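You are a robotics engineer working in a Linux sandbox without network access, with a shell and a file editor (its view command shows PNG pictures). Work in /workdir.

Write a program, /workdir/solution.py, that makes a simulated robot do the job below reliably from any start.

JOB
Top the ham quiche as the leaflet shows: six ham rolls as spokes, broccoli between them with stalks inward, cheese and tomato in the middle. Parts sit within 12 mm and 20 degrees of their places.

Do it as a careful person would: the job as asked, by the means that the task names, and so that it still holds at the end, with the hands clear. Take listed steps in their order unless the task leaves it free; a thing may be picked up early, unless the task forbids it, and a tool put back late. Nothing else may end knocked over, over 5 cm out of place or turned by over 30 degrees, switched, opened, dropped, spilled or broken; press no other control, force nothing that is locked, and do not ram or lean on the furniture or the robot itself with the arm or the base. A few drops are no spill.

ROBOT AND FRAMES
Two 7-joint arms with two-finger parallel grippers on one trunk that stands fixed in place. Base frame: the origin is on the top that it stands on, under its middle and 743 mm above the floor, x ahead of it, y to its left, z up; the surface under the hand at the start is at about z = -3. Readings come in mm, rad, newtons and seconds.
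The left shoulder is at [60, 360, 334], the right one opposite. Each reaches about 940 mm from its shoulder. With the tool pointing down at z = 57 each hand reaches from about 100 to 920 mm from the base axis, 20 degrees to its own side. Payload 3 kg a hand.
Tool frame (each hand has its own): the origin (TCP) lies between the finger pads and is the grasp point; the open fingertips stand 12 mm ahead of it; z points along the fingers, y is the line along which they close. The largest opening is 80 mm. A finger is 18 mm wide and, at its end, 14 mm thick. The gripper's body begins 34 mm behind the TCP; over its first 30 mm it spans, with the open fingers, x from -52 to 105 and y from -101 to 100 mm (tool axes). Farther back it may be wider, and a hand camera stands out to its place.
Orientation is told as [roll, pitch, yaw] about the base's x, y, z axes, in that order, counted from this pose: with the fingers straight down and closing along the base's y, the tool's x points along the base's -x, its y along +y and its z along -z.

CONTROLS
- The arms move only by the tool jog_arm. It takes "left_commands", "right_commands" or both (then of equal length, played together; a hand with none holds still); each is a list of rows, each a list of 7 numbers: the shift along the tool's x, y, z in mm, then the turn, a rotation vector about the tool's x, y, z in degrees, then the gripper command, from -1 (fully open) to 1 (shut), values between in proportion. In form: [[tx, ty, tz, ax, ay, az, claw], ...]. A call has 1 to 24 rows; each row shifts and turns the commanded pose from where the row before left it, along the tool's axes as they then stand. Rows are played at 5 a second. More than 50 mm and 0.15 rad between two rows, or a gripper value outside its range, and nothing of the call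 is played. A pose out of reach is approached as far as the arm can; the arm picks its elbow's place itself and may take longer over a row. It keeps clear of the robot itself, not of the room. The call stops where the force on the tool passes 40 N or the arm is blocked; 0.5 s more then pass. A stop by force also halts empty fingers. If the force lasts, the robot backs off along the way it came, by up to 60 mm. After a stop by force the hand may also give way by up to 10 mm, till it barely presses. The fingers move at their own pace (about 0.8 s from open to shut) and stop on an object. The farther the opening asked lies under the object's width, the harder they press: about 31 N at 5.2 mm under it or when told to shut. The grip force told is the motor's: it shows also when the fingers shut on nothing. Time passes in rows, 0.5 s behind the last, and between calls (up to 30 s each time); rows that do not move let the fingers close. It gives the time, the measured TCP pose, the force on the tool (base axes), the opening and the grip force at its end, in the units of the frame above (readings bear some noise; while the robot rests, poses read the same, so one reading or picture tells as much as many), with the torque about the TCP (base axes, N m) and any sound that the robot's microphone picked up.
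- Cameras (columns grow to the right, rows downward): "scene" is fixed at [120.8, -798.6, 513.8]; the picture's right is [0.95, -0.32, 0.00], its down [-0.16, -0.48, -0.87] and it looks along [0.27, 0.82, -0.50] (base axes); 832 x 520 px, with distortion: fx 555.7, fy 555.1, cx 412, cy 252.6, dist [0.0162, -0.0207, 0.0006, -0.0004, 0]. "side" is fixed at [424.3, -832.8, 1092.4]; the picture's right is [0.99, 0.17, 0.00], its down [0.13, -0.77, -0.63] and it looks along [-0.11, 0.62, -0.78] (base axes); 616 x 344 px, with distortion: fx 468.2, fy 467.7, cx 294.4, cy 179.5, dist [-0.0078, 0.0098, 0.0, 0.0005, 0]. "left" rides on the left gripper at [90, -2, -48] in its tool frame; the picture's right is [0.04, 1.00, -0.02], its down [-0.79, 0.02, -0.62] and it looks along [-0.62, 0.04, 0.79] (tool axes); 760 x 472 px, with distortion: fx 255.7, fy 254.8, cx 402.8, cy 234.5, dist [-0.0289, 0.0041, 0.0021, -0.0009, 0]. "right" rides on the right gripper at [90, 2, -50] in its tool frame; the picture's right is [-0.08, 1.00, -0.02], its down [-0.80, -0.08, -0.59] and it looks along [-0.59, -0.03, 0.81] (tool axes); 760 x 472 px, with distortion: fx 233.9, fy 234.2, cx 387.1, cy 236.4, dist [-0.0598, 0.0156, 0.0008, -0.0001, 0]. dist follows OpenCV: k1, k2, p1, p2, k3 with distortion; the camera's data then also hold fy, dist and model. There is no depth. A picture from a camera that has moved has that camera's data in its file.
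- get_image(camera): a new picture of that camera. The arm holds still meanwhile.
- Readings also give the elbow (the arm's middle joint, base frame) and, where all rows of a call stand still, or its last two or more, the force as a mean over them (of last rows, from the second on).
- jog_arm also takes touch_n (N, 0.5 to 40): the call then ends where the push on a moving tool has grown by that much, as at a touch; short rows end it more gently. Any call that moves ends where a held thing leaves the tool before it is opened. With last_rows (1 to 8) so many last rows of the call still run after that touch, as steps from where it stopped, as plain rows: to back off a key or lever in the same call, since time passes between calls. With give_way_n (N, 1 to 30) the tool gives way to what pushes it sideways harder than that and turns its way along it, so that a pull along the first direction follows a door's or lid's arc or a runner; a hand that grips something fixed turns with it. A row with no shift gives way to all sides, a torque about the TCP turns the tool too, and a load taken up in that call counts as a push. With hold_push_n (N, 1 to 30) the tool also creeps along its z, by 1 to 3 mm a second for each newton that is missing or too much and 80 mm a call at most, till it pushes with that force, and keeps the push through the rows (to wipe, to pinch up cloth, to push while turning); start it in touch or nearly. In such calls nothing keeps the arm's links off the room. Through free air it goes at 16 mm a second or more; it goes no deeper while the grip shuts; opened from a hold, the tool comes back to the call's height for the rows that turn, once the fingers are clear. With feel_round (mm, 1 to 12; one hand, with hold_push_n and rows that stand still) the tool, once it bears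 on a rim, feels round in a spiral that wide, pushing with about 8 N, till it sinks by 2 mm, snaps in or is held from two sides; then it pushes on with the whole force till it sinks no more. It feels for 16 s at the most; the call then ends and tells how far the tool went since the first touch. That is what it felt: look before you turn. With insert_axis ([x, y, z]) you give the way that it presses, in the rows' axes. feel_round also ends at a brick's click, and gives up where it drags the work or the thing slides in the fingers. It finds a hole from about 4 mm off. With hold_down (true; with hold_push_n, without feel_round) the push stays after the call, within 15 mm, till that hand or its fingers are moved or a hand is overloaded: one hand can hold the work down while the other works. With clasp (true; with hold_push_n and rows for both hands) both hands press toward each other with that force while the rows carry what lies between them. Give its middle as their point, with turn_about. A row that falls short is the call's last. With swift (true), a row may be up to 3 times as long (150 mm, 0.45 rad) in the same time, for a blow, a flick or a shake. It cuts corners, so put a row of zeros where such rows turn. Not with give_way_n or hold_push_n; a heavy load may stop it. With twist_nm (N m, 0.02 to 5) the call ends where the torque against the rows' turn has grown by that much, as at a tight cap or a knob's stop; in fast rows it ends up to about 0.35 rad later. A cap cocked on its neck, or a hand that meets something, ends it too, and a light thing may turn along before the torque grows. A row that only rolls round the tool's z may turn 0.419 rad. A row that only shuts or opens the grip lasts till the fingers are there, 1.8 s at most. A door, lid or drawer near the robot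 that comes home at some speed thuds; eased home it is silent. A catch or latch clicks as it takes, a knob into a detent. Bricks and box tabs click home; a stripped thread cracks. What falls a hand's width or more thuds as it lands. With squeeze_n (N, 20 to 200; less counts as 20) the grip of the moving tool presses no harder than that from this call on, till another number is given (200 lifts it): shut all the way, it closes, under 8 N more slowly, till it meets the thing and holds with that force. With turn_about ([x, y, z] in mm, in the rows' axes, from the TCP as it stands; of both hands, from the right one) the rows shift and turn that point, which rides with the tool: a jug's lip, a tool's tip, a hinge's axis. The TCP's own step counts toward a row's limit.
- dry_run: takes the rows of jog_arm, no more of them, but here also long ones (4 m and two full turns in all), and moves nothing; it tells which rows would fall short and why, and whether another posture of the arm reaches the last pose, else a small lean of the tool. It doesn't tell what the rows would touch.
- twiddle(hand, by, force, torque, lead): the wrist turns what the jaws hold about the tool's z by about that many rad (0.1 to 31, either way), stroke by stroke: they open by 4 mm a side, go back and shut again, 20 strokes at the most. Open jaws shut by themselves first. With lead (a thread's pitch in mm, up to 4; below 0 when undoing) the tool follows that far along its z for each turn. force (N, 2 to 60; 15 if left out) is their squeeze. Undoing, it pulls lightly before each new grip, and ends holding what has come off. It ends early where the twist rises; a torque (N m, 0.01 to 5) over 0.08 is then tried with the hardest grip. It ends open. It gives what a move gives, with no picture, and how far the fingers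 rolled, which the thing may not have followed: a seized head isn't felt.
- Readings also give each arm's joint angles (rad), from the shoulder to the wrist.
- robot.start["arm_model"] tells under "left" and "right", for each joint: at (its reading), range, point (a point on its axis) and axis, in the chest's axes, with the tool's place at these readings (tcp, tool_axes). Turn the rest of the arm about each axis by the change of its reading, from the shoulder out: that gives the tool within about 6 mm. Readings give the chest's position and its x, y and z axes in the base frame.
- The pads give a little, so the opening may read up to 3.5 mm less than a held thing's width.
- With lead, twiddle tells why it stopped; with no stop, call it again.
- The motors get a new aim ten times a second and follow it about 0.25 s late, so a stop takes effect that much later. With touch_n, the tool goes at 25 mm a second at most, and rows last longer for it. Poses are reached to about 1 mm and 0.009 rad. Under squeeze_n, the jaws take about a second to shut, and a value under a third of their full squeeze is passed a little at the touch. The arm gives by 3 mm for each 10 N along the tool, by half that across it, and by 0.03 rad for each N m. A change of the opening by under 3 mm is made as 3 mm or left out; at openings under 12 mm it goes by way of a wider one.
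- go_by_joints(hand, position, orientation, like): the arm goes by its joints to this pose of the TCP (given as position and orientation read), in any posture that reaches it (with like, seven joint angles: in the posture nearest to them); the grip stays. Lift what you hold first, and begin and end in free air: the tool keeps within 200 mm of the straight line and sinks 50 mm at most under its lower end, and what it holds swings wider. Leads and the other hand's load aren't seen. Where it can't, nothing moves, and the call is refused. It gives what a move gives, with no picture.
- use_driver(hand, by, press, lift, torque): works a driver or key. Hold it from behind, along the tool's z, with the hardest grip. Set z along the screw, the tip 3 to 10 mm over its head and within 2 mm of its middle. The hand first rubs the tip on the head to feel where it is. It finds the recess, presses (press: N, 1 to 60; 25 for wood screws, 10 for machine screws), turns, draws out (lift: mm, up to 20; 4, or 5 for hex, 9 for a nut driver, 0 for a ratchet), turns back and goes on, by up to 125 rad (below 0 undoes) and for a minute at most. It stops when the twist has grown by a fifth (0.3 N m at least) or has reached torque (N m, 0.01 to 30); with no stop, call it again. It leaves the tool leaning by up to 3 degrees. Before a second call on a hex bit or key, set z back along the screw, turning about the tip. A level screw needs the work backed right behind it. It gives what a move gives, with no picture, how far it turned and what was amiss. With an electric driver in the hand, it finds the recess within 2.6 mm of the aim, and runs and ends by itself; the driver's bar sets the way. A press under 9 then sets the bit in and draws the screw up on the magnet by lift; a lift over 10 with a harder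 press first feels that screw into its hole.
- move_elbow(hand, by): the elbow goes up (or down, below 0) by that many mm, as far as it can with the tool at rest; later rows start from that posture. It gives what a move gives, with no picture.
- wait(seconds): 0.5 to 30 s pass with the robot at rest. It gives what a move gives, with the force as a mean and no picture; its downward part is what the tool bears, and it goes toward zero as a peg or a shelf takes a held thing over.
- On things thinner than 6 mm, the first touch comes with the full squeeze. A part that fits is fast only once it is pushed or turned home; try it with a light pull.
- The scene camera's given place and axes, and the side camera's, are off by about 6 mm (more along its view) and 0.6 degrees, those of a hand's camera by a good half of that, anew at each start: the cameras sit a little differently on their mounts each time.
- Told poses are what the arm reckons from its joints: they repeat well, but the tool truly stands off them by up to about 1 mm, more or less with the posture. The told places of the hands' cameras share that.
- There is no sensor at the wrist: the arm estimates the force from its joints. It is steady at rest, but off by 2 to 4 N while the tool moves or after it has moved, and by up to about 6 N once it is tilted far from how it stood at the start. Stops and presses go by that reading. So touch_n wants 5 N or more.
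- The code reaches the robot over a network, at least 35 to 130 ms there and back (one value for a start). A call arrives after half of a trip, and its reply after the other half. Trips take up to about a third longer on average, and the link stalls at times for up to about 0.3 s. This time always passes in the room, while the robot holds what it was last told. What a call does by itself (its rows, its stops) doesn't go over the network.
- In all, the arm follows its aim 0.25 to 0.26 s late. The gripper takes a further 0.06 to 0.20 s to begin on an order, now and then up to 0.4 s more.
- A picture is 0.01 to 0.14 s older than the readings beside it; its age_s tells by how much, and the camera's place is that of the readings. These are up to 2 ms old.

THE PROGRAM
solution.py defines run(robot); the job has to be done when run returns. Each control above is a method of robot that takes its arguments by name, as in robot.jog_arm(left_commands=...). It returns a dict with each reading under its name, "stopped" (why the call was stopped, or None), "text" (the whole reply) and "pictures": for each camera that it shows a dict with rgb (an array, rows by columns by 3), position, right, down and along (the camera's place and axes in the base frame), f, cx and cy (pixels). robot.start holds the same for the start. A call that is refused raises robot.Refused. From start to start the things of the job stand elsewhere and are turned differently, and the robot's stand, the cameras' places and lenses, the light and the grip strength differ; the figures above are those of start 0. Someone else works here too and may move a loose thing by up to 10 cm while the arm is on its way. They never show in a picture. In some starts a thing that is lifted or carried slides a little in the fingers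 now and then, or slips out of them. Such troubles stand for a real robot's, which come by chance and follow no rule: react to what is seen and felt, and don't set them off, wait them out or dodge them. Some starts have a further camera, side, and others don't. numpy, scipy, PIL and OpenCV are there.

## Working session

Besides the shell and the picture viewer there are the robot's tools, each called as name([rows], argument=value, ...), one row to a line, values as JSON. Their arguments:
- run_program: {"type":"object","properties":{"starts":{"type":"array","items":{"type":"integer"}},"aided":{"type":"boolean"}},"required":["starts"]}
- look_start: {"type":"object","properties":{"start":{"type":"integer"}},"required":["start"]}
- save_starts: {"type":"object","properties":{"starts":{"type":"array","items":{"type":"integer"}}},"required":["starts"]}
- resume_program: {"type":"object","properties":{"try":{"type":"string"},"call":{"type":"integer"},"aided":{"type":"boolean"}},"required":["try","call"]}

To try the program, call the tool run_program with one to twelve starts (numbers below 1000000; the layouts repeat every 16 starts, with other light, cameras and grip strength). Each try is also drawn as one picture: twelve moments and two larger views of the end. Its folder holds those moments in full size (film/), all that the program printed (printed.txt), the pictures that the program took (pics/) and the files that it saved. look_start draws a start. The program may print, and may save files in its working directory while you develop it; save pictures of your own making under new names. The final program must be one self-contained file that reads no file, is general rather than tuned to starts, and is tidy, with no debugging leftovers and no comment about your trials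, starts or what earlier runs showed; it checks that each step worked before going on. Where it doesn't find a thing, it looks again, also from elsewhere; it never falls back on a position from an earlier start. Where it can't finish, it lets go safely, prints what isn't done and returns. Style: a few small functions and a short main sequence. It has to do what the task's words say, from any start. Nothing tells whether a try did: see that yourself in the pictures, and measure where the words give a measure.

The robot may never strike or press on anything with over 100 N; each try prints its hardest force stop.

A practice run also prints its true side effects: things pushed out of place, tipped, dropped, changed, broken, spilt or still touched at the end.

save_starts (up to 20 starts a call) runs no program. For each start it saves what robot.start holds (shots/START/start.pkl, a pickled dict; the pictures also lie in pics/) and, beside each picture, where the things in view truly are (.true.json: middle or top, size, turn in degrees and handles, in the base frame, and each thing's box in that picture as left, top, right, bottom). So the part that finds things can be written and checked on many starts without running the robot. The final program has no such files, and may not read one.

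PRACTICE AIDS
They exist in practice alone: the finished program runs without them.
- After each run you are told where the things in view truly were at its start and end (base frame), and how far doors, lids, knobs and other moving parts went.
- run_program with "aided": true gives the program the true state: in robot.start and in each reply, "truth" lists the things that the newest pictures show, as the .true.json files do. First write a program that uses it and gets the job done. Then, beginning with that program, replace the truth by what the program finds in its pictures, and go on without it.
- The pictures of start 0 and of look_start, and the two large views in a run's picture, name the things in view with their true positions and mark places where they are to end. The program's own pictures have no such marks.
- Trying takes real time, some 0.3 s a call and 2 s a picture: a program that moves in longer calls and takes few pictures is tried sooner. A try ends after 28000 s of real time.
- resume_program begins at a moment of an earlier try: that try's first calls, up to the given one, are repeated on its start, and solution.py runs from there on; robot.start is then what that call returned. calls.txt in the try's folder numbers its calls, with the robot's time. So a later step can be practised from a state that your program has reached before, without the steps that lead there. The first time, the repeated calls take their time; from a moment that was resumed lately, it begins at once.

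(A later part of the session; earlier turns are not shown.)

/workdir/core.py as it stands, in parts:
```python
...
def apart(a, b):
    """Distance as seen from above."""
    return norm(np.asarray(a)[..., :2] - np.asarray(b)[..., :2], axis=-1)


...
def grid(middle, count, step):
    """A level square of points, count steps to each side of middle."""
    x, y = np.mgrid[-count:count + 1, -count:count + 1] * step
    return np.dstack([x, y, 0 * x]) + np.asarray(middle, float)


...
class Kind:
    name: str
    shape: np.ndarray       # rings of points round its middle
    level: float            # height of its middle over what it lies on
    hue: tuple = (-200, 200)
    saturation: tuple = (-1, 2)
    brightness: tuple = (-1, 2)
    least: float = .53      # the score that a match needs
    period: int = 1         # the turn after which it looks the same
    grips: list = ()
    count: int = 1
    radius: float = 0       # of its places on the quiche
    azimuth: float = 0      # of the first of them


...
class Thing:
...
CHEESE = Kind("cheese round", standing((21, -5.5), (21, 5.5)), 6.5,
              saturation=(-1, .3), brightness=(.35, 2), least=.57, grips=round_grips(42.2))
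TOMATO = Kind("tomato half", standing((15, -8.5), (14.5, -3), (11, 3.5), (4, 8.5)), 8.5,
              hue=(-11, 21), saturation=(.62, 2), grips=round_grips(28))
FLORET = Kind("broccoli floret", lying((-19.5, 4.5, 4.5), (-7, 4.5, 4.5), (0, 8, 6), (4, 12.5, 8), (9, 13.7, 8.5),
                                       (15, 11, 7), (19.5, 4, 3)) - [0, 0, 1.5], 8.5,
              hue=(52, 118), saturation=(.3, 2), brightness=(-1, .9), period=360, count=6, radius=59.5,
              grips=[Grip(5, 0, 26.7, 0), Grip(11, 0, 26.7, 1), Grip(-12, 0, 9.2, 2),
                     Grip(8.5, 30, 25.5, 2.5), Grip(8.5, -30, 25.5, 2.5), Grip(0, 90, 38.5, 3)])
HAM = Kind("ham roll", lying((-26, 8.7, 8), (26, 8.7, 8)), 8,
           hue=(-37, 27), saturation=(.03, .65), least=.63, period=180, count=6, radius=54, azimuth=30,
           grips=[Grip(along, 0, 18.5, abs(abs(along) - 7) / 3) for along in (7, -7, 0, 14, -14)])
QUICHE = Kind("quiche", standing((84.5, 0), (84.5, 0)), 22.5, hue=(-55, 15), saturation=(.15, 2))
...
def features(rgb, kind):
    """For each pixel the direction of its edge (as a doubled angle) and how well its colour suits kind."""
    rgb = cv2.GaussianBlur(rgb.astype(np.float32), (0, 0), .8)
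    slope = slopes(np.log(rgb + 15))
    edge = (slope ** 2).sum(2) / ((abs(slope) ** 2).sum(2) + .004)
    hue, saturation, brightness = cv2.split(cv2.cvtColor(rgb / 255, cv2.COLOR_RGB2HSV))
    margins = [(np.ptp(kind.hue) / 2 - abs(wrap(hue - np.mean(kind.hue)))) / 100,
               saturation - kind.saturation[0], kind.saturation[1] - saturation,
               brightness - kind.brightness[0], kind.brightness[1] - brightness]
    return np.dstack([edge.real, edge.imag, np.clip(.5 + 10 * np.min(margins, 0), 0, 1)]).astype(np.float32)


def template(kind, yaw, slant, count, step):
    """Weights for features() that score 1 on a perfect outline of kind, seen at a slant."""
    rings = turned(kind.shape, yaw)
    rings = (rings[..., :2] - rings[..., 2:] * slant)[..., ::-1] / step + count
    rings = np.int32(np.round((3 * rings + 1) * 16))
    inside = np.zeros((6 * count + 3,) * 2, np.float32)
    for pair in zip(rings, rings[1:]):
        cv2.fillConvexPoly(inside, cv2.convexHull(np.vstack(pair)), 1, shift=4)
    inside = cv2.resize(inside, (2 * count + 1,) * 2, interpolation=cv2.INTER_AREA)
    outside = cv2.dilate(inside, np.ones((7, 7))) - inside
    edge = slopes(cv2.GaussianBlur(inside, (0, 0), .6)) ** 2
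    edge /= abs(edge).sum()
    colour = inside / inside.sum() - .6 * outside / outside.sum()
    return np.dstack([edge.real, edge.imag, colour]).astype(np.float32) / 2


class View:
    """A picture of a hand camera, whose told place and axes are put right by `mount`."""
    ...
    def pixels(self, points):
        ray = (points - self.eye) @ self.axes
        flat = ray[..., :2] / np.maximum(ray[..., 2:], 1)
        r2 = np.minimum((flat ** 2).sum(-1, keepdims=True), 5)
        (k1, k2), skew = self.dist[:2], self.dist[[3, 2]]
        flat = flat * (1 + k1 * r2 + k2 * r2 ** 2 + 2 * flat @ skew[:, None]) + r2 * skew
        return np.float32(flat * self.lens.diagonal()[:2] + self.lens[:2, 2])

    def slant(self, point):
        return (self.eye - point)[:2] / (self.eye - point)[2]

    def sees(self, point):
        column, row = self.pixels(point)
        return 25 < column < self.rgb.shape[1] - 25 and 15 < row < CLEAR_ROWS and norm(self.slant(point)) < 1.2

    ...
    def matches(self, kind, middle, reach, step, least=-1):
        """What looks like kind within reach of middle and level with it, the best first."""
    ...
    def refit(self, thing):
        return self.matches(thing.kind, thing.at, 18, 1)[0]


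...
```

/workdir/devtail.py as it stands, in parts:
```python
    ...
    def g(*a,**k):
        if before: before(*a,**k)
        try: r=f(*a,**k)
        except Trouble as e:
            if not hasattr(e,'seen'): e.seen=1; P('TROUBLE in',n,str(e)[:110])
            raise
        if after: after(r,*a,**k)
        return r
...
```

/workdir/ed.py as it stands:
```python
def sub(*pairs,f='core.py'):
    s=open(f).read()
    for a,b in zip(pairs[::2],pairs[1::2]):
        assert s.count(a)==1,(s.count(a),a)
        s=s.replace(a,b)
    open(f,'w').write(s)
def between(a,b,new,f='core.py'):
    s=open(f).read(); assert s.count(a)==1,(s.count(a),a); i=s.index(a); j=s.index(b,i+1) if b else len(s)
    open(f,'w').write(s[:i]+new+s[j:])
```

```bash
cd /workdir && cat runs/017_start3/log.txt | cut -c1-330
```

```text
  108 loose 1 p[263.8, 139.3, 14.4]0(0.67) b[250.1, 194.1, 2.9]183(0.77) b[278.3, 159.1, 2.9]318(0.75) b[246.5, 72.1, 2.9]3(0.75) b[329.5, 113.0, 2.9]341(0.75) b[234.0, 121.8, 2.9]96(0.69) b[190.2, 167.7, 2.9]285(0.64)
  108 loose -1 q[361.9, -115.9, 12.9]0(0.73) b[401.0, -426.7, -4.6]108(0.71) t[232.8, -376.0, -1.1]0(0.86) h[320.8, -362.1, 8.4]22(0.85) h[344.6, -398.5, 8.4]34(0.84) h[342.9, -454.7, 8.4]24(0.83) h[440.3, -367.7, 8.4]20(0.82) h[452.3, -428.4, 8.4]110(0.79) h[430.9, -309.4, 8.4]166(0.75) c[500.0, -428.8, 6.9]0(0.72)
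  137 laid [362.1, -116.3] h270:12.5,-18.7,72(0.43)
  137 set up call 103 table -9.6 tall 778 [[0.1, 1.9, 2.5, -0.1, 0.0, -0.2], [1.2, 2.2, -5.8, -0.1, 0.0, 0.2]]
  137 MOVE call 105 right c[500.0, -428.8, 6.9]0(0.72) (0, 15, 42.2) (0, 0, 2.5) room 20.1 -> [362.0, -116.0, 33.0, 75.0, 0.0] room 29.6
  148   low [501.0, -427.9, 15.5, 15.0, 0.0] err [0.2, 0.3, 2.2] F [0.8, -1.5, -0.7] w 55.9 0.1
  150   grip 39.0 41.1 7.0
  161   low [362.1, -116.3, 33.0, 75.0, 0.0] err [0.3, 0.2, 1.3] F [-0.4, -1.4, 0.9] w 41.1 7.4
  169 laid [361.7, -116.1] c0:0.8,-3.6,0(0.85) h270:12.3,-18.4,72(0.45)
  179 MOVE call 126 left b[190.2, 167.7, 2.9]285(0.64) (8.5, 30, 25.5) (0, 30, 2.5) room 3.6 -> [286.0, -118.0, 36.0, 210.0, 30.0] room -2.9
  189   low [194.2, 157.3, 12.3, 316.0, 30.0] err [-0.7, 0.5, 1.4] F [-0.6, -0.5, 0.2] w 30.7 0.1
  190   grip 22.3 24.4 6.1
  203 TROUBLE in jog stopped in row 14 (left hand): the force on the tool changed by as much as was asked; the commanded pose now l
  203   low [285.6, -117.6, 35.8, 210.0, 30.0] err [-0.4, -0.3, 6.4] F [-0.9, -1.1, 0.8] w 24.1 6.2
  216 laid [358.9, -116.3] c0:0.8,-3.5,0(0.85) b180:6.0,0.3,-5(0.76) h270:11.6,-19.3,71(0.45) h90:15.6,-16.2,70(0.44) h330:12.7,-23.5,69(0.44) h150:12.4,-23.4,70(0.42)
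  216 MOVE call 145 left b[250.1, 194.1, 2.9]183(0.77) (5, 0, 26.7) (180, 10, 2.5) room 5.2 -> [428.0, -116.0, 34.0, 180.0, 10.0] room 2.8
  230   low [244.2, 194.0, 10.9, 363.8, 10.0] err [-1.4, 0.9, -0.6] F [0.9, -0.3, 0.6] w 31.4 0.1
  231   grip 23.5 25.5 9.0
  245   low [427.8, -116.3, 34.4, 180.0, 10.0] err [-0.7, 1.1, 0.8] F [-1.3, -1.5, -0.2] w 25.5 8.0
  257 laid [358.4, -115.5] c0:1.2,-3.8,0(0.86) b180:5.6,0.6,-5(0.76) b0:3.8,-0.8,8(0.71) h270:11.7,-19.2,72(0.47) h150:16.0,-5.4,88(0.44) h330:15.3,-4.2,88(0.43) h90:15.6,-16.7,71(0.43)
  257 plan left b[234.0, 121.8, 2.9]96(0.69) 4 targets True 10 dry runs 0s 
  257 MOVE call 172 left b[234.0, 121.8, 2.9]96(0.69) (8.5, -30, 25.5) (180, 20, 2.5) room 15.5 -> [323.0, -178.0, 35.0, 390.0, 20.0] room -2.7
  272   low [232.2, 129.8, 11.8, 246.1, 20.0] err [-1.4, 0.2, -1.0] F [-1.9, -1.6, 0.1] w 40.0 0.0
  273   grip 22.3 24.4 7.1
  286 TROUBLE in jog stopped in row 12 (left hand): the force on the tool changed by as much as was asked; the commanded pose now l
  286   low [323.5, -178.2, 35.3, 390.0, 20.0] err [0.2, 1.1, 7.4] F [1.2, 0.4, 0.4] w 24.4 7.1
  294 laid [358.2, -116.8] c0:1.3,-3.9,0(0.84) b240:-3.3,-2.5,0(0.73) b0:4.0,-0.0,9(0.73) b180:5.6,1.6,-3(0.72) h270:-3.8,-11.9,-12(0.45) h150:12.0,-22.9,70(0.43)
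  294 MOVE call 191 left b[278.3, 159.1, 2.9]318(0.75) (5, 0, 26.7) (0, 0, 2.5) room 26.1 -> [393.0, -177.0, 33.0, 300.0, 0.0] room 3.5
  306   low [282.2, 156.3, 9.5, 318.4, 0.0] err [-0.5, -1.0, 0.5] F [-0.2, -1.3, 0.7] w 41.1 0.1
  307   grip 23.5 25.5 8.8
  318   low [393.2, -177.4, 33.0, 300.0, 0.0] err [0.1, -0.6, 1.3] F [0.5, -0.6, -0.2] w 25.5 8.8
  326 laid [358.3, -116.6] c0:1.5,-4.0,0(0.85) b300:4.2,-0.1,-0(0.74) b180:5.6,1.5,-4(0.73) b240:-3.5,-2.4,1(0.73) b0:4.2,-0.2,9(0.70) h90:15.1,-15.8,71(0.44) h30:10.8,29.6,-67(0.43) h150:16.7,-3.8,-89(0.43) h270:-1.5,5.7,8(0.43)
  326 plan left b[246.5, 72.1, 2.9]3(0.75) 2 targets True 11 dry runs 0s 
  326 MOVE call 217 left b[246.5, 72.1, 2.9]3(0.75) (-12, 0, 9.2) (0, 20, 2.5) room 4.2 -> [386.0, -69.0, 35.0, 60.0, 20.0] room -1.8
  337   low [236.5, 72.1, 11.8, 3.1, 20.0] err [-0.1, -0.9, 0.1] F [1.2, 0.6, 1.2] w 14.4 0.1
  338   grip 5.999999999999999 7.8 16.1
  349   low [385.8, -69.0, 35.3, 60.0, 20.0] err [-0.8, -0.5, -0.6] F [0.6, 0.6, -0.6] w 7.8 15.8
  358 laid [358.7, -116.2] c0:1.0,-4.4,0(0.85) b60:5.3,0.4,1(0.76) b300:4.7,-0.7,-1(0.75) b180:6.0,2.2,-3(0.74) b0:3.8,-0.7,9(0.74) b240:-2.6,-2.5,-0(0.73) h270:-3.2,-12.2,-14(0.43) h150:12.3,-21.8,69(0.43) h330:15.2,-1.5,-90(0.42)
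  358 MOVE call 234 left b[329.5, 113.0, 2.9]341(0.75) (-12, 0, 9.2) (0, 0, 2.5) room 19.0 -> [332.0, -70.0, 33.0, 120.0, 0.0] room -2.8
  370   low [316.8, 117.6, 9.5, 343.1, 0.0] err [-0.9, -0.9, -0.9] F [0.0, -0.3, 0.0] w 23.3 0.0
  372 TROUBLE in pick the fingers missed the broccoli floret
  393 loose 1 p[263.5, 140.0, 14.4]0(0.69) b[277.6, 176.5, 2.9]25(0.73)
  409 laid [358.2, -116.2] c0:1.5,-4.4,0(0.85) b60:5.6,0.2,0(0.76) b180:5.3,2.0,-4(0.75) b300:4.6,-0.3,-0(0.75) b240:-3.0,-2.3,0(0.73) b0:3.9,-0.7,9(0.70) h270:-3.2,-11.9,-14(0.44) h150:11.5,-22.4,70(0.43) h210:-2.9,8.1,10(0.43)
  437 loose -1 q[359.2, -116.1, 12.9]0(0.57) b[401.3, -426.8, -4.6]108(0.76) t[232.9, -375.9, -1.1]0(0.86) h[321.1, -362.0, 8.4]22(0.84) h[344.7, -398.5, 8.4]34(0.84) h[343.2, -454.7, 8.4]24(0.83) h[440.3, -367.7, 8.4]21(0.81) h[452.0, -428.4, 8.4]109(0.80) h[431.1, -309.3, 8.4]166(0.75)
  451 laid [359.6, -116.4] c0:0.9,-4.4,0(0.86) b300:4.6,-0.4,-0(0.74) b60:5.7,0.4,1(0.74) b180:6.1,2.1,-3(0.71) b240:-2.6,-2.5,1(0.69) b0:3.8,-0.6,10(0.68) h150:17.3,-4.4,-89(0.44)
  462 plan left b[277.6, 176.5, 2.9]25(0.73) 1 targets True 35 dry runs 0s 
  462 MOVE call 338 left b[277.6, 176.5, 2.9]25(0.73) (-12, 0, 9.2) (0, 40, 2.5) room 7.0 -> [331.0, -67.0, 36.0, 120.0, 40.0] room -0.2
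  475   low [270.1, 173.4, 12.3, 22.0, 40.0] err [-0.2, -1.2, -0.6] F [1.0, 0.8, -1.1] w 16.3 0.1
  476   grip 5.999999999999999 7.8 16.1
  488 TROUBLE in jog the left arm fell short
  503   low [270.1, 173.4, 12.3, 22.0, 40.0] err [1.2, 0.0, 0.5] F [1.3, 0.8, 0.0] w 7.8 15.0
  526 loose 1 p[263.7, 140.0, 14.4]0(0.70) b[279.8, 176.2, 2.9]22(0.71)
  543 laid [358.4, -116.0] c0:1.1,-4.4,0(0.86) b300:4.3,-0.5,-1(0.76) b180:5.7,2.1,-4(0.76) b60:5.6,0.3,1(0.75) b240:-2.8,-2.3,1(0.72) b0:3.8,-0.7,8(0.72) h270:-0.6,6.0,9(0.44) h150:16.0,-3.7,89(0.43)
  572 loose -1 q[358.8, -116.3, 12.9]0(0.57) b[401.2, -425.6, -4.6]108(0.75) t[232.6, -375.2, -1.1]0(0.87) h[320.6, -361.2, 8.4]22(0.85) h[344.2, -397.6, 8.4]34(0.83) h[342.9, -453.8, 8.4]25(0.83) h[439.7, -366.7, 8.4]20(0.81) h[451.3, -427.4, 8.4]109(0.80) h[430.4, -308.5, 8.4]166(0.75)
  587 laid [359.3, -116.4] c0:1.2,-4.1,0(0.86) b60:5.8,0.4,1(0.77) b300:4.5,-0.2,-1(0.76) b180:5.7,1.9,-4(0.71) b240:-3.1,-2.3,0(0.71) b0:3.9,-0.2,9(0.67) h150:17.2,-5.0,-90(0.43) h210:-2.5,8.3,9(0.42)
  598 plan left b[279.8, 176.2, 2.9]22(0.71) 1 targets True 31 dry runs 0s 
  598 MOVE call 445 left b[279.8, 176.2, 2.9]22(0.71) (-12, 0, 9.2) (0, 40, 2.5) room 6.6 -> [331.0, -67.0, 36.0, 120.0, 40.0] room -0.3
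  611   low [272.3, 173.3, 12.3, 20.3, 40.0] err [2.0, 1.6, 1.2] F [0.3, 0.5, 1.1] w 16.3 0.0
  612   grip 5.999999999999999 7.4 15.7
  624 TROUBLE in jog the left arm fell short
  639 TROUBLE in jog stopped in row 15 (left hand): the force on the tool changed by as much as was asked; the commanded pose now l
  639   low [272.3, 173.3, 12.3, 20.3, 40.0] err [2.1, -0.3, 1.4] F [2.3, -0.3, 1.0] w 7.4 15.9
  662 loose 1 p[263.4, 139.9, 14.4]0(0.69) b[280.0, 174.8, 2.9]20(0.70)
  679 laid [358.3, -116.2] c0:1.4,-4.6,0(0.85) b300:4.8,-0.2,0(0.77) b60:5.6,0.1,1(0.76) b180:5.2,2.2,-4(0.74) b240:-2.9,-2.3,1(0.73) b0:4.2,-0.6,9(0.71) h150:16.1,-3.8,-90(0.43) h270:-3.3,-12.1,-14(0.42)
  708 loose -1 q[358.6, -116.0, 12.9]0(0.58) b[401.1, -425.9, -4.6]108(0.76) t[232.5, -375.1, -1.1]0(0.86) h[320.8, -361.1, 8.4]22(0.84) h[344.4, -397.6, 8.4]34(0.83) h[343.0, -453.8, 8.4]25(0.83) h[439.7, -366.8, 8.4]21(0.81) h[451.5, -427.5, 8.4]109(0.81) h[430.5, -308.5, 8.4]166(0.76)
  723 laid [359.6, -116.2] c0:0.8,-4.2,0(0.86) b60:5.9,0.6,1(0.75) b300:4.5,-0.4,-0(0.72) b180:6.0,2.0,-4(0.72) b240:-2.6,-2.6,0(0.70) b0:3.7,-0.5,10(0.68)
  734 MOVE call 523 left b[280.0, 174.8, 2.9]20(0.70) (5, 0, 26.7) (180, 0, 2.5) room 19.5 -> [325.0, -56.0, 33.0, 300.0, 0.0] room 3.5
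  749   low [286.3, 176.9, 9.5, 200.0, 0.0] err [-0.2, 0.8, -0.1] F [-0.3, -2.1, -0.4] w 40.3 0.1
  750   grip 23.5 25.5 7.3
  762   low [324.6, -55.6, 33.0, 300.0, 0.0] err [0.1, 0.7, 0.4] F [-0.7, -1.3, -0.2] w 25.2 6.7
  770 laid [357.7, -115.9] c0:1.6,-4.8,0(0.85) b180:5.1,2.4,-4(0.77) b60:5.5,-0.1,1(0.76) b300:5.1,-0.2,-0(0.74) b240:-3.1,-1.8,1(0.72) b0:4.3,-0.8,9(0.70) b120:1.5,-1.6,1(0.70) h270:-3.0,-11.8,-13(0.43)
  792 loose 1 p[263.5, 140.0, 14.4]0(0.70)
  806 laid [358.4, -115.6] c0:1.2,-5.1,0(0.85) b60:4.9,0.1,1(0.76) b300:4.9,-0.8,-0(0.75) b180:5.5,2.7,-3(0.74) b240:-2.3,-1.9,1(0.72) b0:4.0,-1.2,9(0.71) b120:1.5,-1.0,1(0.70) h270:-2.6,-11.9,-13(0.44) h210:-2.5,9.1,11(0.42) h150:5.8,3.0,-56(0.42)
  835 loose -1 q[358.8, -115.0, 12.9]0(0.55) b[401.5, -425.9, -4.6]108(0.76) t[232.7, -375.1, -1.1]0(0.87) h[320.8, -361.3, 8.4]22(0.84) h[344.4, -397.8, 8.4]34(0.83) h[342.9, -454.0, 8.4]24(0.82) h[440.1, -366.9, 8.4]21(0.82) h[451.7, -427.4, 8.4]109(0.81) h[430.9, -308.5, 8.4]166(0.75)
  848 laid [359.7, -116.3] c0:0.9,-4.2,0(0.85) b60:5.9,0.6,1(0.74) b180:6.0,1.9,-4(0.73) b300:4.4,-0.3,-0(0.73) b240:-2.8,-2.6,1(0.72) b120:2.4,-1.6,0(0.68) b0:3.6,-0.3,10(0.67)
  848 MOVE call 600 right h[320.8, -361.3, 8.4]22(0.84) (-7, 0, 18.5) (0, 10, 2.5) room 7.4 -> [412.0, -146.0, 34.0, 510.0, 10.0] room -0.3
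  860   low [316.2, -363.1, 16.9, 21.8, 10.0] err [0.7, 0.1, 2.2] F [0.2, -0.1, -0.2] w 25.5 0.1
  861   grip 15.3 17.8 9.5
  876   low [411.6, -146.3, 34.4, 510.0, 10.0] err [1.1, -1.0, 2.0] F [0.2, 1.1, 0.3] w 17.8 9.2
  887 laid [359.4, -116.2] c0:1.2,-4.7,0(0.86) b180:5.7,2.5,-4(0.74) b0:4.8,1.7,17(0.73) b300:6.3,-4.4,-9(0.72) b60:5.7,0.1,1(0.71) b240:-2.6,-1.9,1(0.70) b120:2.4,-1.5,1(0.67) h330:8.1,-0.7,-0(0.59) h270:8.5,-1.6,42(0.43) h150:4.9,1.6,-59(0.42)
  899 MOVE call 622 left h[307.6, -88.1, 24.9]91(0.42) (0, 0, 18.5) (180, 40, 5) room 4.7 -> [316.0, -91.0, 38.0, 330.0, 40.0] room 1.1
  904 TROUBLE in pick the ham roll is not where it was
  926 loose 1 p[263.5, 140.1, 14.4]0(0.70)
  943 laid [357.6, -115.6] c0:2.0,-5.0,0(0.86) b300:7.1,-4.2,-9(0.76) b180:4.5,2.8,-4(0.76) b0:5.6,1.3,17(0.75) b60:5.3,-0.8,1(0.74) b240:-2.7,-1.1,0(0.73) b120:0.9,-1.9,0(0.71) h330:9.4,-0.9,-1(0.60)
  972 loose -1 q[358.5, -115.8, 12.9]0(0.51) b[401.3, -426.9, -4.6]108(0.77) t[232.9, -376.1, -1.1]0(0.86) h[344.8, -398.5, 8.4]34(0.84) h[343.1, -454.8, 8.4]24(0.83) h[440.2, -367.9, 8.4]20(0.81) h[451.9, -428.6, 8.4]109(0.80) h[430.9, -309.6, 8.4]165(0.75)
  988 laid [358.9, -115.7] c0:1.6,-5.2,0(0.86) b180:5.4,2.8,-4(0.74) b0:5.3,1.3,17(0.74) b240:-2.3,-1.5,-0(0.73) b60:5.5,-0.4,2(0.72) b300:7.0,-4.4,-9(0.72) b120:1.3,-1.6,0(0.69) h330:8.8,-0.9,-1(0.59) h270:0.3,7.1,10(0.43) h150:3.9,1.6,-60(0.42)
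 1000 MOVE call 689 left h[308.0, -88.1, 24.9]90(0.42) (0, 0, 18.5) (180, 40, 5) room 4.3 -> [315.0, -91.0, 38.0, 330.0, 40.0] room 0.8
 1005 TROUBLE in pick the ham roll is not where it was
 1027 loose 1 p[263.9, 140.0, 14.4]0(0.70)
 1044 laid [357.6, -115.6] c0:1.8,-5.0,0(0.86) b60:5.3,-0.7,1(0.77) b180:4.7,2.7,-4(0.75) b0:5.5,1.4,17(0.74) b300:6.8,-4.1,-9(0.74) b240:-2.7,-1.4,0(0.74) b120:1.1,-2.0,0(0.71) h330:8.4,-1.0,-0(0.61) h270:-0.7,6.0,8(0.44)
 1073 loose -1 q[358.9, -115.8, 12.9]0(0.53) b[401.2, -426.9, -4.6]108(0.77) t[232.9, -376.3, -1.1]0(0.86) h[344.5, -398.8, 8.4]34(0.84) h[343.1, -455.0, 8.4]25(0.83) h[440.6, -367.9, 8.4]20(0.81) h[452.0, -428.5, 8.4]109(0.80) h[431.2, -309.6, 8.4]166(0.75)
 1090 laid [359.0, -115.6] c0:1.5,-5.1,0(0.86) b60:5.7,-0.4,1(0.75) b180:5.3,2.8,-4(0.73) b0:5.3,1.3,17(0.73) b300:7.0,-4.4,-9(0.72) b240:-2.4,-1.5,1(0.70) b120:1.6,-1.5,1(0.66) h330:8.7,-1.1,-0(0.60) h270:-2.1,-11.2,-12(0.43) h210:-2.3,9.6,10(0.43)
 1112 loose -1 q[358.5, -116.0, 12.9]0(0.52) b[401.3, -427.2, -4.6]108(0.77) t[233.0, -376.4, -1.1]0(0.87) h[344.4, -398.8, 8.4]34(0.84) h[343.0, -455.0, 8.4]25(0.83) h[451.7, -428.7, 8.4]109(0.81) h[440.1, -368.2, 8.4]21(0.81) h[430.9, -309.8, 8.4]166(0.75)
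 1128 laid [359.2, -116.2] c0:1.4,-4.9,0(0.86) b300:6.7,-4.3,-10(0.75) b60:6.0,-0.1,1(0.74) b180:5.5,2.4,-3(0.74) b0:5.2,1.6,17(0.73) b240:-2.4,-1.7,1(0.72) b120:1.8,-1.7,0(0.68) h330:8.2,-0.9,-0(0.59) h90:19.3,2.3,79(0.42)
 1156 loose 1 p[264.1, 140.3, 14.4]0(0.70)
 1174 laid [357.9, -115.6] c0:1.8,-5.0,0(0.86) b300:6.8,-4.2,-9(0.75) b180:4.9,2.8,-4(0.74) b60:5.3,-0.6,1(0.74) b240:-3.0,-1.5,1(0.73) b0:5.5,1.2,16(0.73) b120:1.0,-1.8,1(0.71) h330:8.3,-1.3,-0(0.60) h270:-0.4,6.3,8(0.46) h90:18.4,1.5,77(0.42)
 1184 END real 1209s cpu 232s
```

View /workdir/runs/017_start3/film.png

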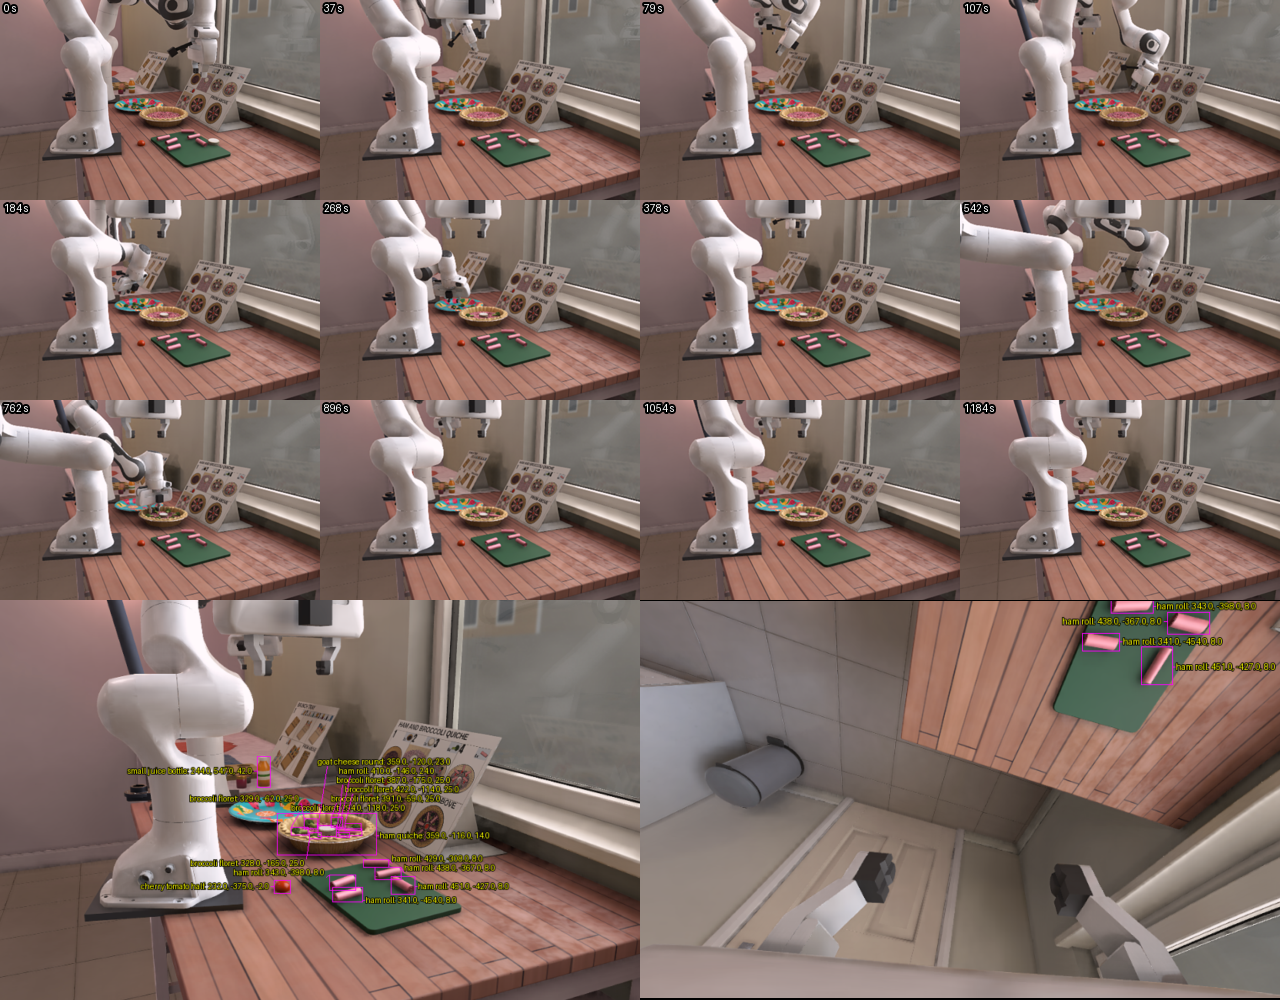

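```bash
cd /workdir && cat > dv.py <<'E'
import pickle,cv2,numpy as np,sys,glob
import core as C
from core import *
np.set_printoptions(precision=1,suppress=True,linewidth=200)
KN={'goat cheese round':CHEESE,'ham roll':HAM,'broccoli floret':FLORET,'cherry tomato half':TOMATO,'ham quiche':QUICHE}
def load(run):
    run=glob.glob(f'runs/{run}*')[0] if not run.startswith('runs') else run
    R=pickle.load(open(run+'/dev.pkl','rb'))
    for d in R['D']:
        d['pic']['rgb']=cv2.imdecode(d['pic']['rgb'],1); d['view']=View(d['pic'],R['mount'][d['arm']])
    R['run']=run
    return R
def rect(v,mid,n=130,step=1): return cv2.remap(v.rgb,v.pixels(grid(mid,n,step)),None,cv2.INTER_CUBIC)[::-1,::-1]
def save(f,ims,cols):
    ims=list(ims); ims+= [0*ims[0]]*(-len(ims)%cols)
    cv2.imwrite(f,np.vstack([np.hstack(ims[i:i+cols]) for i in range(0,len(ims),cols)])[...,::-1])
E
python3 - <<'E'
from dv import *
R=load('017'); D=R['D']
print(len(D),[ (i,d['tag']) for i,d in enumerate(D) if d['tag'] in('pick',)])
print(D[0]['truth'][:3])
print({k:v for k,v in D[0]['pic'].items() if k!='rgb'})
E
sed -n 1,5p runs/017_start3/calls.txt | cut -c1-300; sed -n 340,352p runs/017_start3/calls.txt | cut -c1-300
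```

```text
186 [(31, 'pick'), (34, 'pick'), (37, 'pick'), (40, 'pick'), (43, 'pick'), (46, 'pick'), (49, 'pick'), (68, 'pick'), (87, 'pick'), (106, 'pick'), (127, 'pick'), (130, 'pick'), (149, 'pick')]
[{'name': 'ham quiche', 'centre': [361.0, -116.0, 14.0], 'size': [234.0, 234.0, 47.0], 'yaw': -79.0, 'tilt': 0, 'foot_top_z': [-10.0, 37.0]}, {'name': 'broccoli floret', 'centre': [190.0, 167.0, 3.0], 'size': [39.0, 28.0, 17.0], 'yaw': -73.0, 'tilt': 0, 'foot_top_z': [-6.0, 11.0]}, {'name': 'broccoli floret', 'centre': [233.0, 123.0, 3.0], 'size': [39.0, 28.0, 17.0], 'yaw': 95.0, 'tilt': 0, 'foot_top_z': [-6.0, 11.0]}]
{'position': array([255.6, 283.7, 384.3]), 'right': array([-0.,  1., -0.]), 'down': array([0.9, 0. , 0.4]), 'along': array([ 0.4, -0. , -0.9]), 'f': 258.7, 'cx': 387.2, 'cy': 239.9, 'fy': 258.8, 'dist': array([-0.1,  0. , -0. , -0. ,  0. ]), 'model': 'radial', 'age_s': 0.116}
1 1.8 s jog_arm
2 3.4 s jog_arm
3 8.2 s jog_arm
4 11.8 s jog_arm
5 14.6 s jog_arm
340 469.5 s get_image
341 471.0 s jog_arm
342 474.9 s jog_arm
343 476.1 s jog_arm
344 478.1 s jog_arm
345 483.5 s jog_arm
346 488.1 s jog_arm
347 493.5 s jog_arm
348 498.3 s jog_arm
349 499.5 s jog_arm
350 503.3 s jog_arm
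351 504.3 s jog_arm
352 506.5 s jog_arm
```

```bash
cd /workdir && cat > bias.py <<'E'
from dv import *
R=load(sys.argv[1]); D=R['D']; print(R['mount'],R['table'])
rows={}
for i,d in enumerate(D):
    v=d['view']
    for t in d['truth'] or []:
        k=KN.get(t['name'])
        if k is None or k is QUICHE: continue
        c=np.array(t['centre'])
        if not v.sees(c): continue
        f=v.refit(Thing(k,c.copy()))
        if f.score>.5: rows.setdefault((d['arm'],d['tag'],k.name[0]),[]).append([*(f.at-c)[:2],f.score])
        if d['tag']=='pick' and apart(c,v.eye)<130 and len(sys.argv)>2: print(i,d['arm'],k.name,c,(f.at-c)[:2],v.slant(c),'%.2f'%f.score)
for k in sorted(rows):
    r=np.array(rows[k]); print(k,len(r),np.median(r,0)[:2],r.std(0)[:2],'score %.2f'%r[:,2].min())
E
python3 bias.py 017 v
```

```text
{'left': array([ 0.1,  1.9,  2.5, -0.1,  0. , -0.2]), 'right': array([ 1.2,  2.2, -5.8, -0.1,  0. ,  0.2])} -9.615578422990048
31 right ham roll [ 438. -367.    8.] [2.6 0.4] [-0.2 -0.6] 0.88
31 right ham roll [ 451. -427.    8.] [0.1 0. ] [-0.3 -0.2] 0.86
31 right cheese round [ 498. -428.    7.] [2.9 0. ] [-0.6 -0.2] 0.77
34 left broccoli floret [190. 167.   3.] [-0.3  0.6] [-0.2  0.2] 0.69
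37 left broccoli floret [233. 123.   3.] [0.1 0.1] [-0.5  0.5] 0.73
37 left broccoli floret [249. 195.   3.] [-0.9 -0.7] [-0.6  0. ] 0.79
40 left broccoli floret [233. 123.   3.] [0.9 0.3] [0.2 0.4] 0.69
40 left broccoli floret [278. 159.   3.] [0.1 0.3] [-0.1  0.2] 0.81
40 left broccoli floret [329. 114.   3.] [-0.3 -0.2] [-0.4  0.5] 0.78
43 left broccoli floret [278. 159.   3.] [0.3 0.7] [-0.5  0.5] 0.82
49 left broccoli floret [329. 114.   3.] [-0.7  0.1] [-0.7  0.3] 0.75
106 left broccoli floret [280. 175.   3.] [1.7 0.2] [0.7 0.2] 0.71
127 right ham roll [ 319. -362.    8.] [3.  1.3] [-0.5 -0.2] 0.87
127 right ham roll [ 343. -398.    8.] [2.6 0.7] [-0.7  0. ] 0.85
127 right ham roll [ 341. -454.    8.] [ 2.8 -0. ] [-0.7  0.4] 0.90
127 right tomato half [ 232. -375.   -2.] [-0.4  0.3] [ 0.1 -0.1] 0.92
130 left broccoli floret [391. -59.  25.] [-0.6 -0.3] [-0.5  0. ] 0.69
130 left broccoli floret [329. -62.  25.] [-0.3  0.2] [-0.1  0. ] 0.69
149 left broccoli floret [391. -59.  25.] [-0.7 -0.4] [-0.5  0. ] 0.68
149 left broccoli floret [329. -62.  25.] [-0.4  0.2] [-0.1  0. ] 0.69
('left', 'calib', 'b') 8 [ 0.2 -2. ] [0.6 0.4] score 0.72
('left', 'calib', 'c') 1 [ 6.2 -6. ] [0. 0.] score 0.63
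('left', 'calib', 'h') 18 [ 0.5 -2.1] [0.7 0.5] score 0.79
('left', 'inspect', 'b') 70 [-0.1 -0.4] [0.5 0.8] score 0.70
('left', 'inspect', 'c') 13 [ 0.6 -0.7] [0.1 0.1] score 0.83
('left', 'inspect', 'h') 26 [ 0.6 -1.1] [0.9 1. ] score 0.60
('left', 'pick', 'b') 15 [-0.3  0.2] [0.7 0.6] score 0.68
('left', 'put', 'b') 8 [-0.2 -0.5] [0.6 0.7] score 0.60
('left', 'put', 'c') 3 [ 0.9 -1.1] [0.3 0.4] score 0.79
('left', 'put', 'h') 1 [-0.5  0.9] [0. 0.] score 0.85
('left', 'survey', 'b') 171 [-0.4  0.4] [0.7 1.1] score 0.58
('left', 'survey', 'c') 14 [ 1.3 -1.7] [0.2 0.5] score 0.65
('left', 'survey', 'h') 37 [-0.2 -1. ] [1.6 1.2] score 0.59
('left', 'survey', 't') 16 [-0.2 -2.7] [0.2 0.7] score 0.85
('right', 'calib', 'b') 5 [ 0.8 -0.5] [0.3 0.4] score 0.65
('right', 'calib', 'c') 1 [ 7.8 -5.6] [0. 0.] score 0.64
('right', 'calib', 'h') 17 [ 2.  -1.2] [0.9 0.6] score 0.71
('right', 'inspect', 'b') 49 [ 1.  -0.3] [0.5 0.5] score 0.66
('right', 'inspect', 'c') 9 [ 1.5 -0.8] [0.1 0.4] score 0.84
('right', 'inspect', 'h') 24 [ 2.3 -1.6] [0.9 0.8] score 0.59
('right', 'pick', 'c') 1 [2.9 0. ] [0. 0.] score 0.77
('right', 'pick', 'h') 6 [2.6 0.2] [1.3 0.5] score 0.74
('right', 'pick', 't') 1 [-0.4  0.3] [0. 0.] score 0.92
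('right', 'put', 'b') 2 [-0.1 -0.1] [0.2 0.7] score 0.68
('right', 'put', 'h') 1 [-0.6 -1.3] [0. 0.] score 0.88
('right', 'survey', 'b') 213 [ 0.5 -0.2] [0.7 1. ] score 0.54
('right', 'survey', 'c') 31 [ 2.7 -0.5] [0.5 2. ] score 0.66
('right', 'survey', 'h') 214 [ 1.7 -0.7] [0.9 0.9] score 0.51
('right', 'survey', 't') 64 [ 1.  -1.9] [0.4 1.4] score 0.82
```

```bash
cd /workdir && python3 - <<'E'
from dv import *
R=load('017'); D=R['D']
I=[d for d in D if d['tag']=='inspect']
a=[d for d in I if d['clock']>840][:2]
save('a.png',[rect(d['view'],[359,-116,25],260,.42) for d in a],2)
for d in a: print([(t['name'][0],t['centre'],t['yaw'],t['tilt'],t['size']) for t in d['truth'] if apart(t['centre'],[359,-116])<100])
E
```

```text
[('h', [359.0, -116.0, 14.0], -79.0, 0, [234.0, 234.0, 47.0]), ('b', [294.0, -118.0, 25.0], 176.0, 0, [39.0, 28.0, 17.0]), ('b', [328.0, -165.0, 25.0], -118.0, 0, [39.0, 28.0, 17.0]), ('b', [391.0, -59.0, 25.0], 60.0, 0, [39.0, 28.0, 17.0]), ('b', [422.0, -116.0, 25.0], 10.0, 0, [39.0, 28.0, 17.0]), ('b', [390.0, -172.0, 25.0], -60.0, 0, [39.0, 28.0, 17.0]), ('b', [329.0, -62.0, 25.0], 120.0, 0, [39.0, 28.0, 17.0]), ('g', [359.0, -120.0, 23.0], 4.0, 0, [42.0, 42.0, 13.0])]
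[('h', [359.0, -116.0, 14.0], -79.0, 0, [234.0, 234.0, 47.0]), ('b', [294.0, -118.0, 25.0], 176.0, 0, [39.0, 28.0, 17.0]), ('b', [328.0, -165.0, 25.0], -118.0, 0, [39.0, 28.0, 17.0]), ('b', [391.0, -59.0, 25.0], 60.0, 0, [39.0, 28.0, 17.0]), ('b', [422.0, -114.0, 25.0], 17.0, 0, [39.0, 28.0, 17.0]), ('b', [387.0, -175.0, 25.0], -68.0, 0, [39.0, 28.0, 17.0]), ('b', [329.0, -62.0, 25.0], 120.0, 0, [39.0, 28.0, 17.0]), ('h', [410.0, -146.0, 24.0], -30.0, 0, [52.0, 19.0, 16.0]), ('g', [359.0, -120.0, 23.0], 4.0, 0, [42.0, 42.0, 13.0])]
```

View /workdir/a.png

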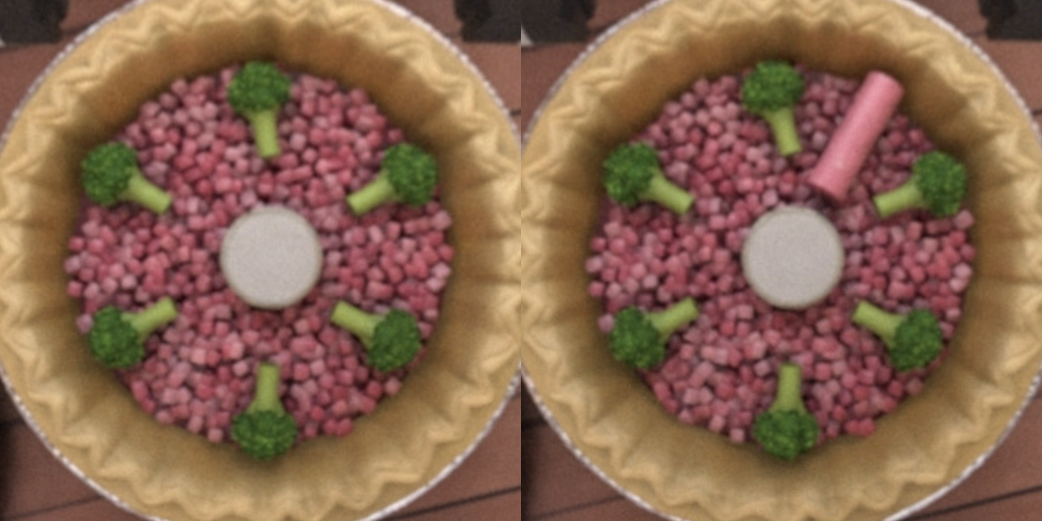

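```bash
cd /workdir && sed -n 298,306p runs/017_start3/calls.txt; python3 - <<'E'
from ed import *
sub('''    """For each pixel the direction of its edge (as a doubled angle) and how well its colour suits kind."""''',
'''    """For each pixel its edge (direction as a doubled angle, and strength) and how well its colour suits kind."""''',
'''    return np.dstack([edge.real, edge.imag, np.clip(.5 + 10 * np.min(margins, 0), 0, 1)]).astype(np.float32)''',
'''    colour = np.clip(.5 + 10 * np.min(margins, 0), 0, 1)
    return np.dstack([edge.real, edge.imag, abs(edge), colour]).astype(np.float32)''',
'''    edge /= abs(edge).sum()
''','''    core = cv2.erode(inside, np.ones((3, 3)))
    grain = kind.smoothness * core / core.sum()
    edge = edge / abs(edge).sum() + grain * np.exp(-2j * np.radians(yaw))
''','''np.dstack([edge.real, edge.imag, colour]).astype(np.float32) / 2''','''np.dstack([edge.real, edge.imag, -grain, colour]).astype(np.float32) / 2''',
'''    least: float = .53 ''','''    smoothness: float = 0   # how much edges that cross its length count against a match
    least: float = .53 ''',
'''saturation=(.03, .65), least=.63, period=180, count=6, radius=54, azimuth=30,''','''saturation=(.03, .65), smoothness=.7, least=.58, period=180, count=6, radius=54, azimuth=30,''')
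E
python3 - <<'E'
from dv import *
R=load('017'); D=R['D']
for d in [d for d in D if d['tag']=='inspect'][::3]:
    v=d['view']; g=v.matches(HAM,[359,-116,24.9],100,1,.1)
    print(d['clock'],[(p.at[:2],round(p.yaw),round(float(p.score),2)) for p in map(v.refit,g[:2])])
E
python3 bias.py 017 | grep "'h'"; cat e4.py
```

```text
298 450.0 s jog_arm
299 450.8 s jog_arm
300 450.9 s get_image
301 456.4 s jog_arm
302 459.2 s jog_arm
303 462.0 s jog_arm
304 462.1 s dry_run
305 462.2 s dry_run
306 462.3 s dry_run
136.8 [(array([ 258.9, -190.1]), 124, 0.4), (array([246.8, -57.4]), 67, 0.37)]
257.3 [(array([ 455.4, -201.7]), 49, 0.37), (array([ 256.5, -193.3]), 126, 0.41)]
358.1 [(array([ 455.8, -202.7]), 48, 0.36), (array([ 256.6, -195.3]), 127, 0.41)]
543.0 [(array([ 256.5, -194.6]), 127, 0.41), (array([ 456.5, -202.1]), 49, 0.41)]
722.9 [(array([ 259.3, -194.7]), 125, 0.39), (array([292.8, -10.2]), 16, 0.38)]
847.5 [(array([ 260.7, -196.3]), 126, 0.39), (array([249.2, -51. ]), 60, 0.36)]
987.9 [(array([ 412.7, -147.9]), 150, 0.54), (array([ 258.7, -193.9]), 125, 0.38)]
1128.3 [(array([ 412.8, -148.1]), 150, 0.54), (array([ 262.8, -199.9]), 126, 0.39)]
('left', 'calib', 'h') 18 [ 0.5 -2.1] [0.8 0.5] score 0.70
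('left', 'inspect', 'h') 26 [ 0.6 -1.1] [0.9 1. ] score 0.56
('left', 'put', 'h') 1 [-0.5  0.9] [0. 0.] score 0.84
('left', 'survey', 'h') 37 [-0.3 -1. ] [1.8 1.3] score 0.51
('right', 'calib', 'h') 17 [ 2.1 -1.2] [0.9 0.5] score 0.63
('right', 'inspect', 'h') 24 [ 2.4 -1.6] [0.9 0.8] score 0.55
('right', 'pick', 'h') 6 [2.7 0.2] [1.3 0.5] score 0.73
('right', 'put', 'h') 1 [-0.6 -1.3] [0. 0.] score 0.86
('right', 'survey', 'h') 213 [ 1.8 -0.7] [0.9 0.9] score 0.52
import pickle,glob,time,sys
from core import *
NAMES={'goat cheese round':CHEESE,'cherry tomato half':TOMATO,'ham roll':HAM,'broccoli floret':FLORET,'ham quiche':QUICHE,'floret plate':PLATE,'ham board':BOARD}
for f in sorted(glob.glob(sys.argv[1])):
    D,T=pickle.load(open(f+'/data.pkl','rb')); F=pickle.load(open(f+'/fix.pkl','rb'))
    sc=Scene(); sc.table=np.mean([F[a][1] for a in F])-25.5; t0=time.time()
    for a in ('left','right'):
        V=[View(d['pic'],F[a][0]) for d in D if d['arm']==a and d['tag']=='survey']
        sc.find_dishes(V); sc.find_loose(V)
        if a=='left': first=sc.loose
    o=f'{f[9:]} {time.time()-t0:.0f}s'; left=sc.loose+list(sc.dishes.values()); E=[]
    for t in T:
        if t['name'] not in NAMES: continue
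        m=[p for p in left if p.kind is NAMES[t['name']] and apart(p.at,t['centre'])<10]
        if not m: o+=f" | MISS {t['name']} {t['centre']}"; continue
        p=m[0]; left.remove(p); e=p.at-t['centre']; y=wrap(p.yaw-t['yaw'],p.kind.period)
        if p.kind not in ORDER: e[2]=0
        E.append(e)
        if abs(e).max()>2.5 or abs(y)>5: o+=f" | {t['name']} {e.round(1)} {y:.0f}"
    for p in left: o+=f' | FALSE {p.kind.name} {p.at.round()} {max([p.score]+[q.score for q in first if apart(q.at,p.at)<1]):.2f}'
    print(o,np.std(E,0).round(1),flush=True)
```

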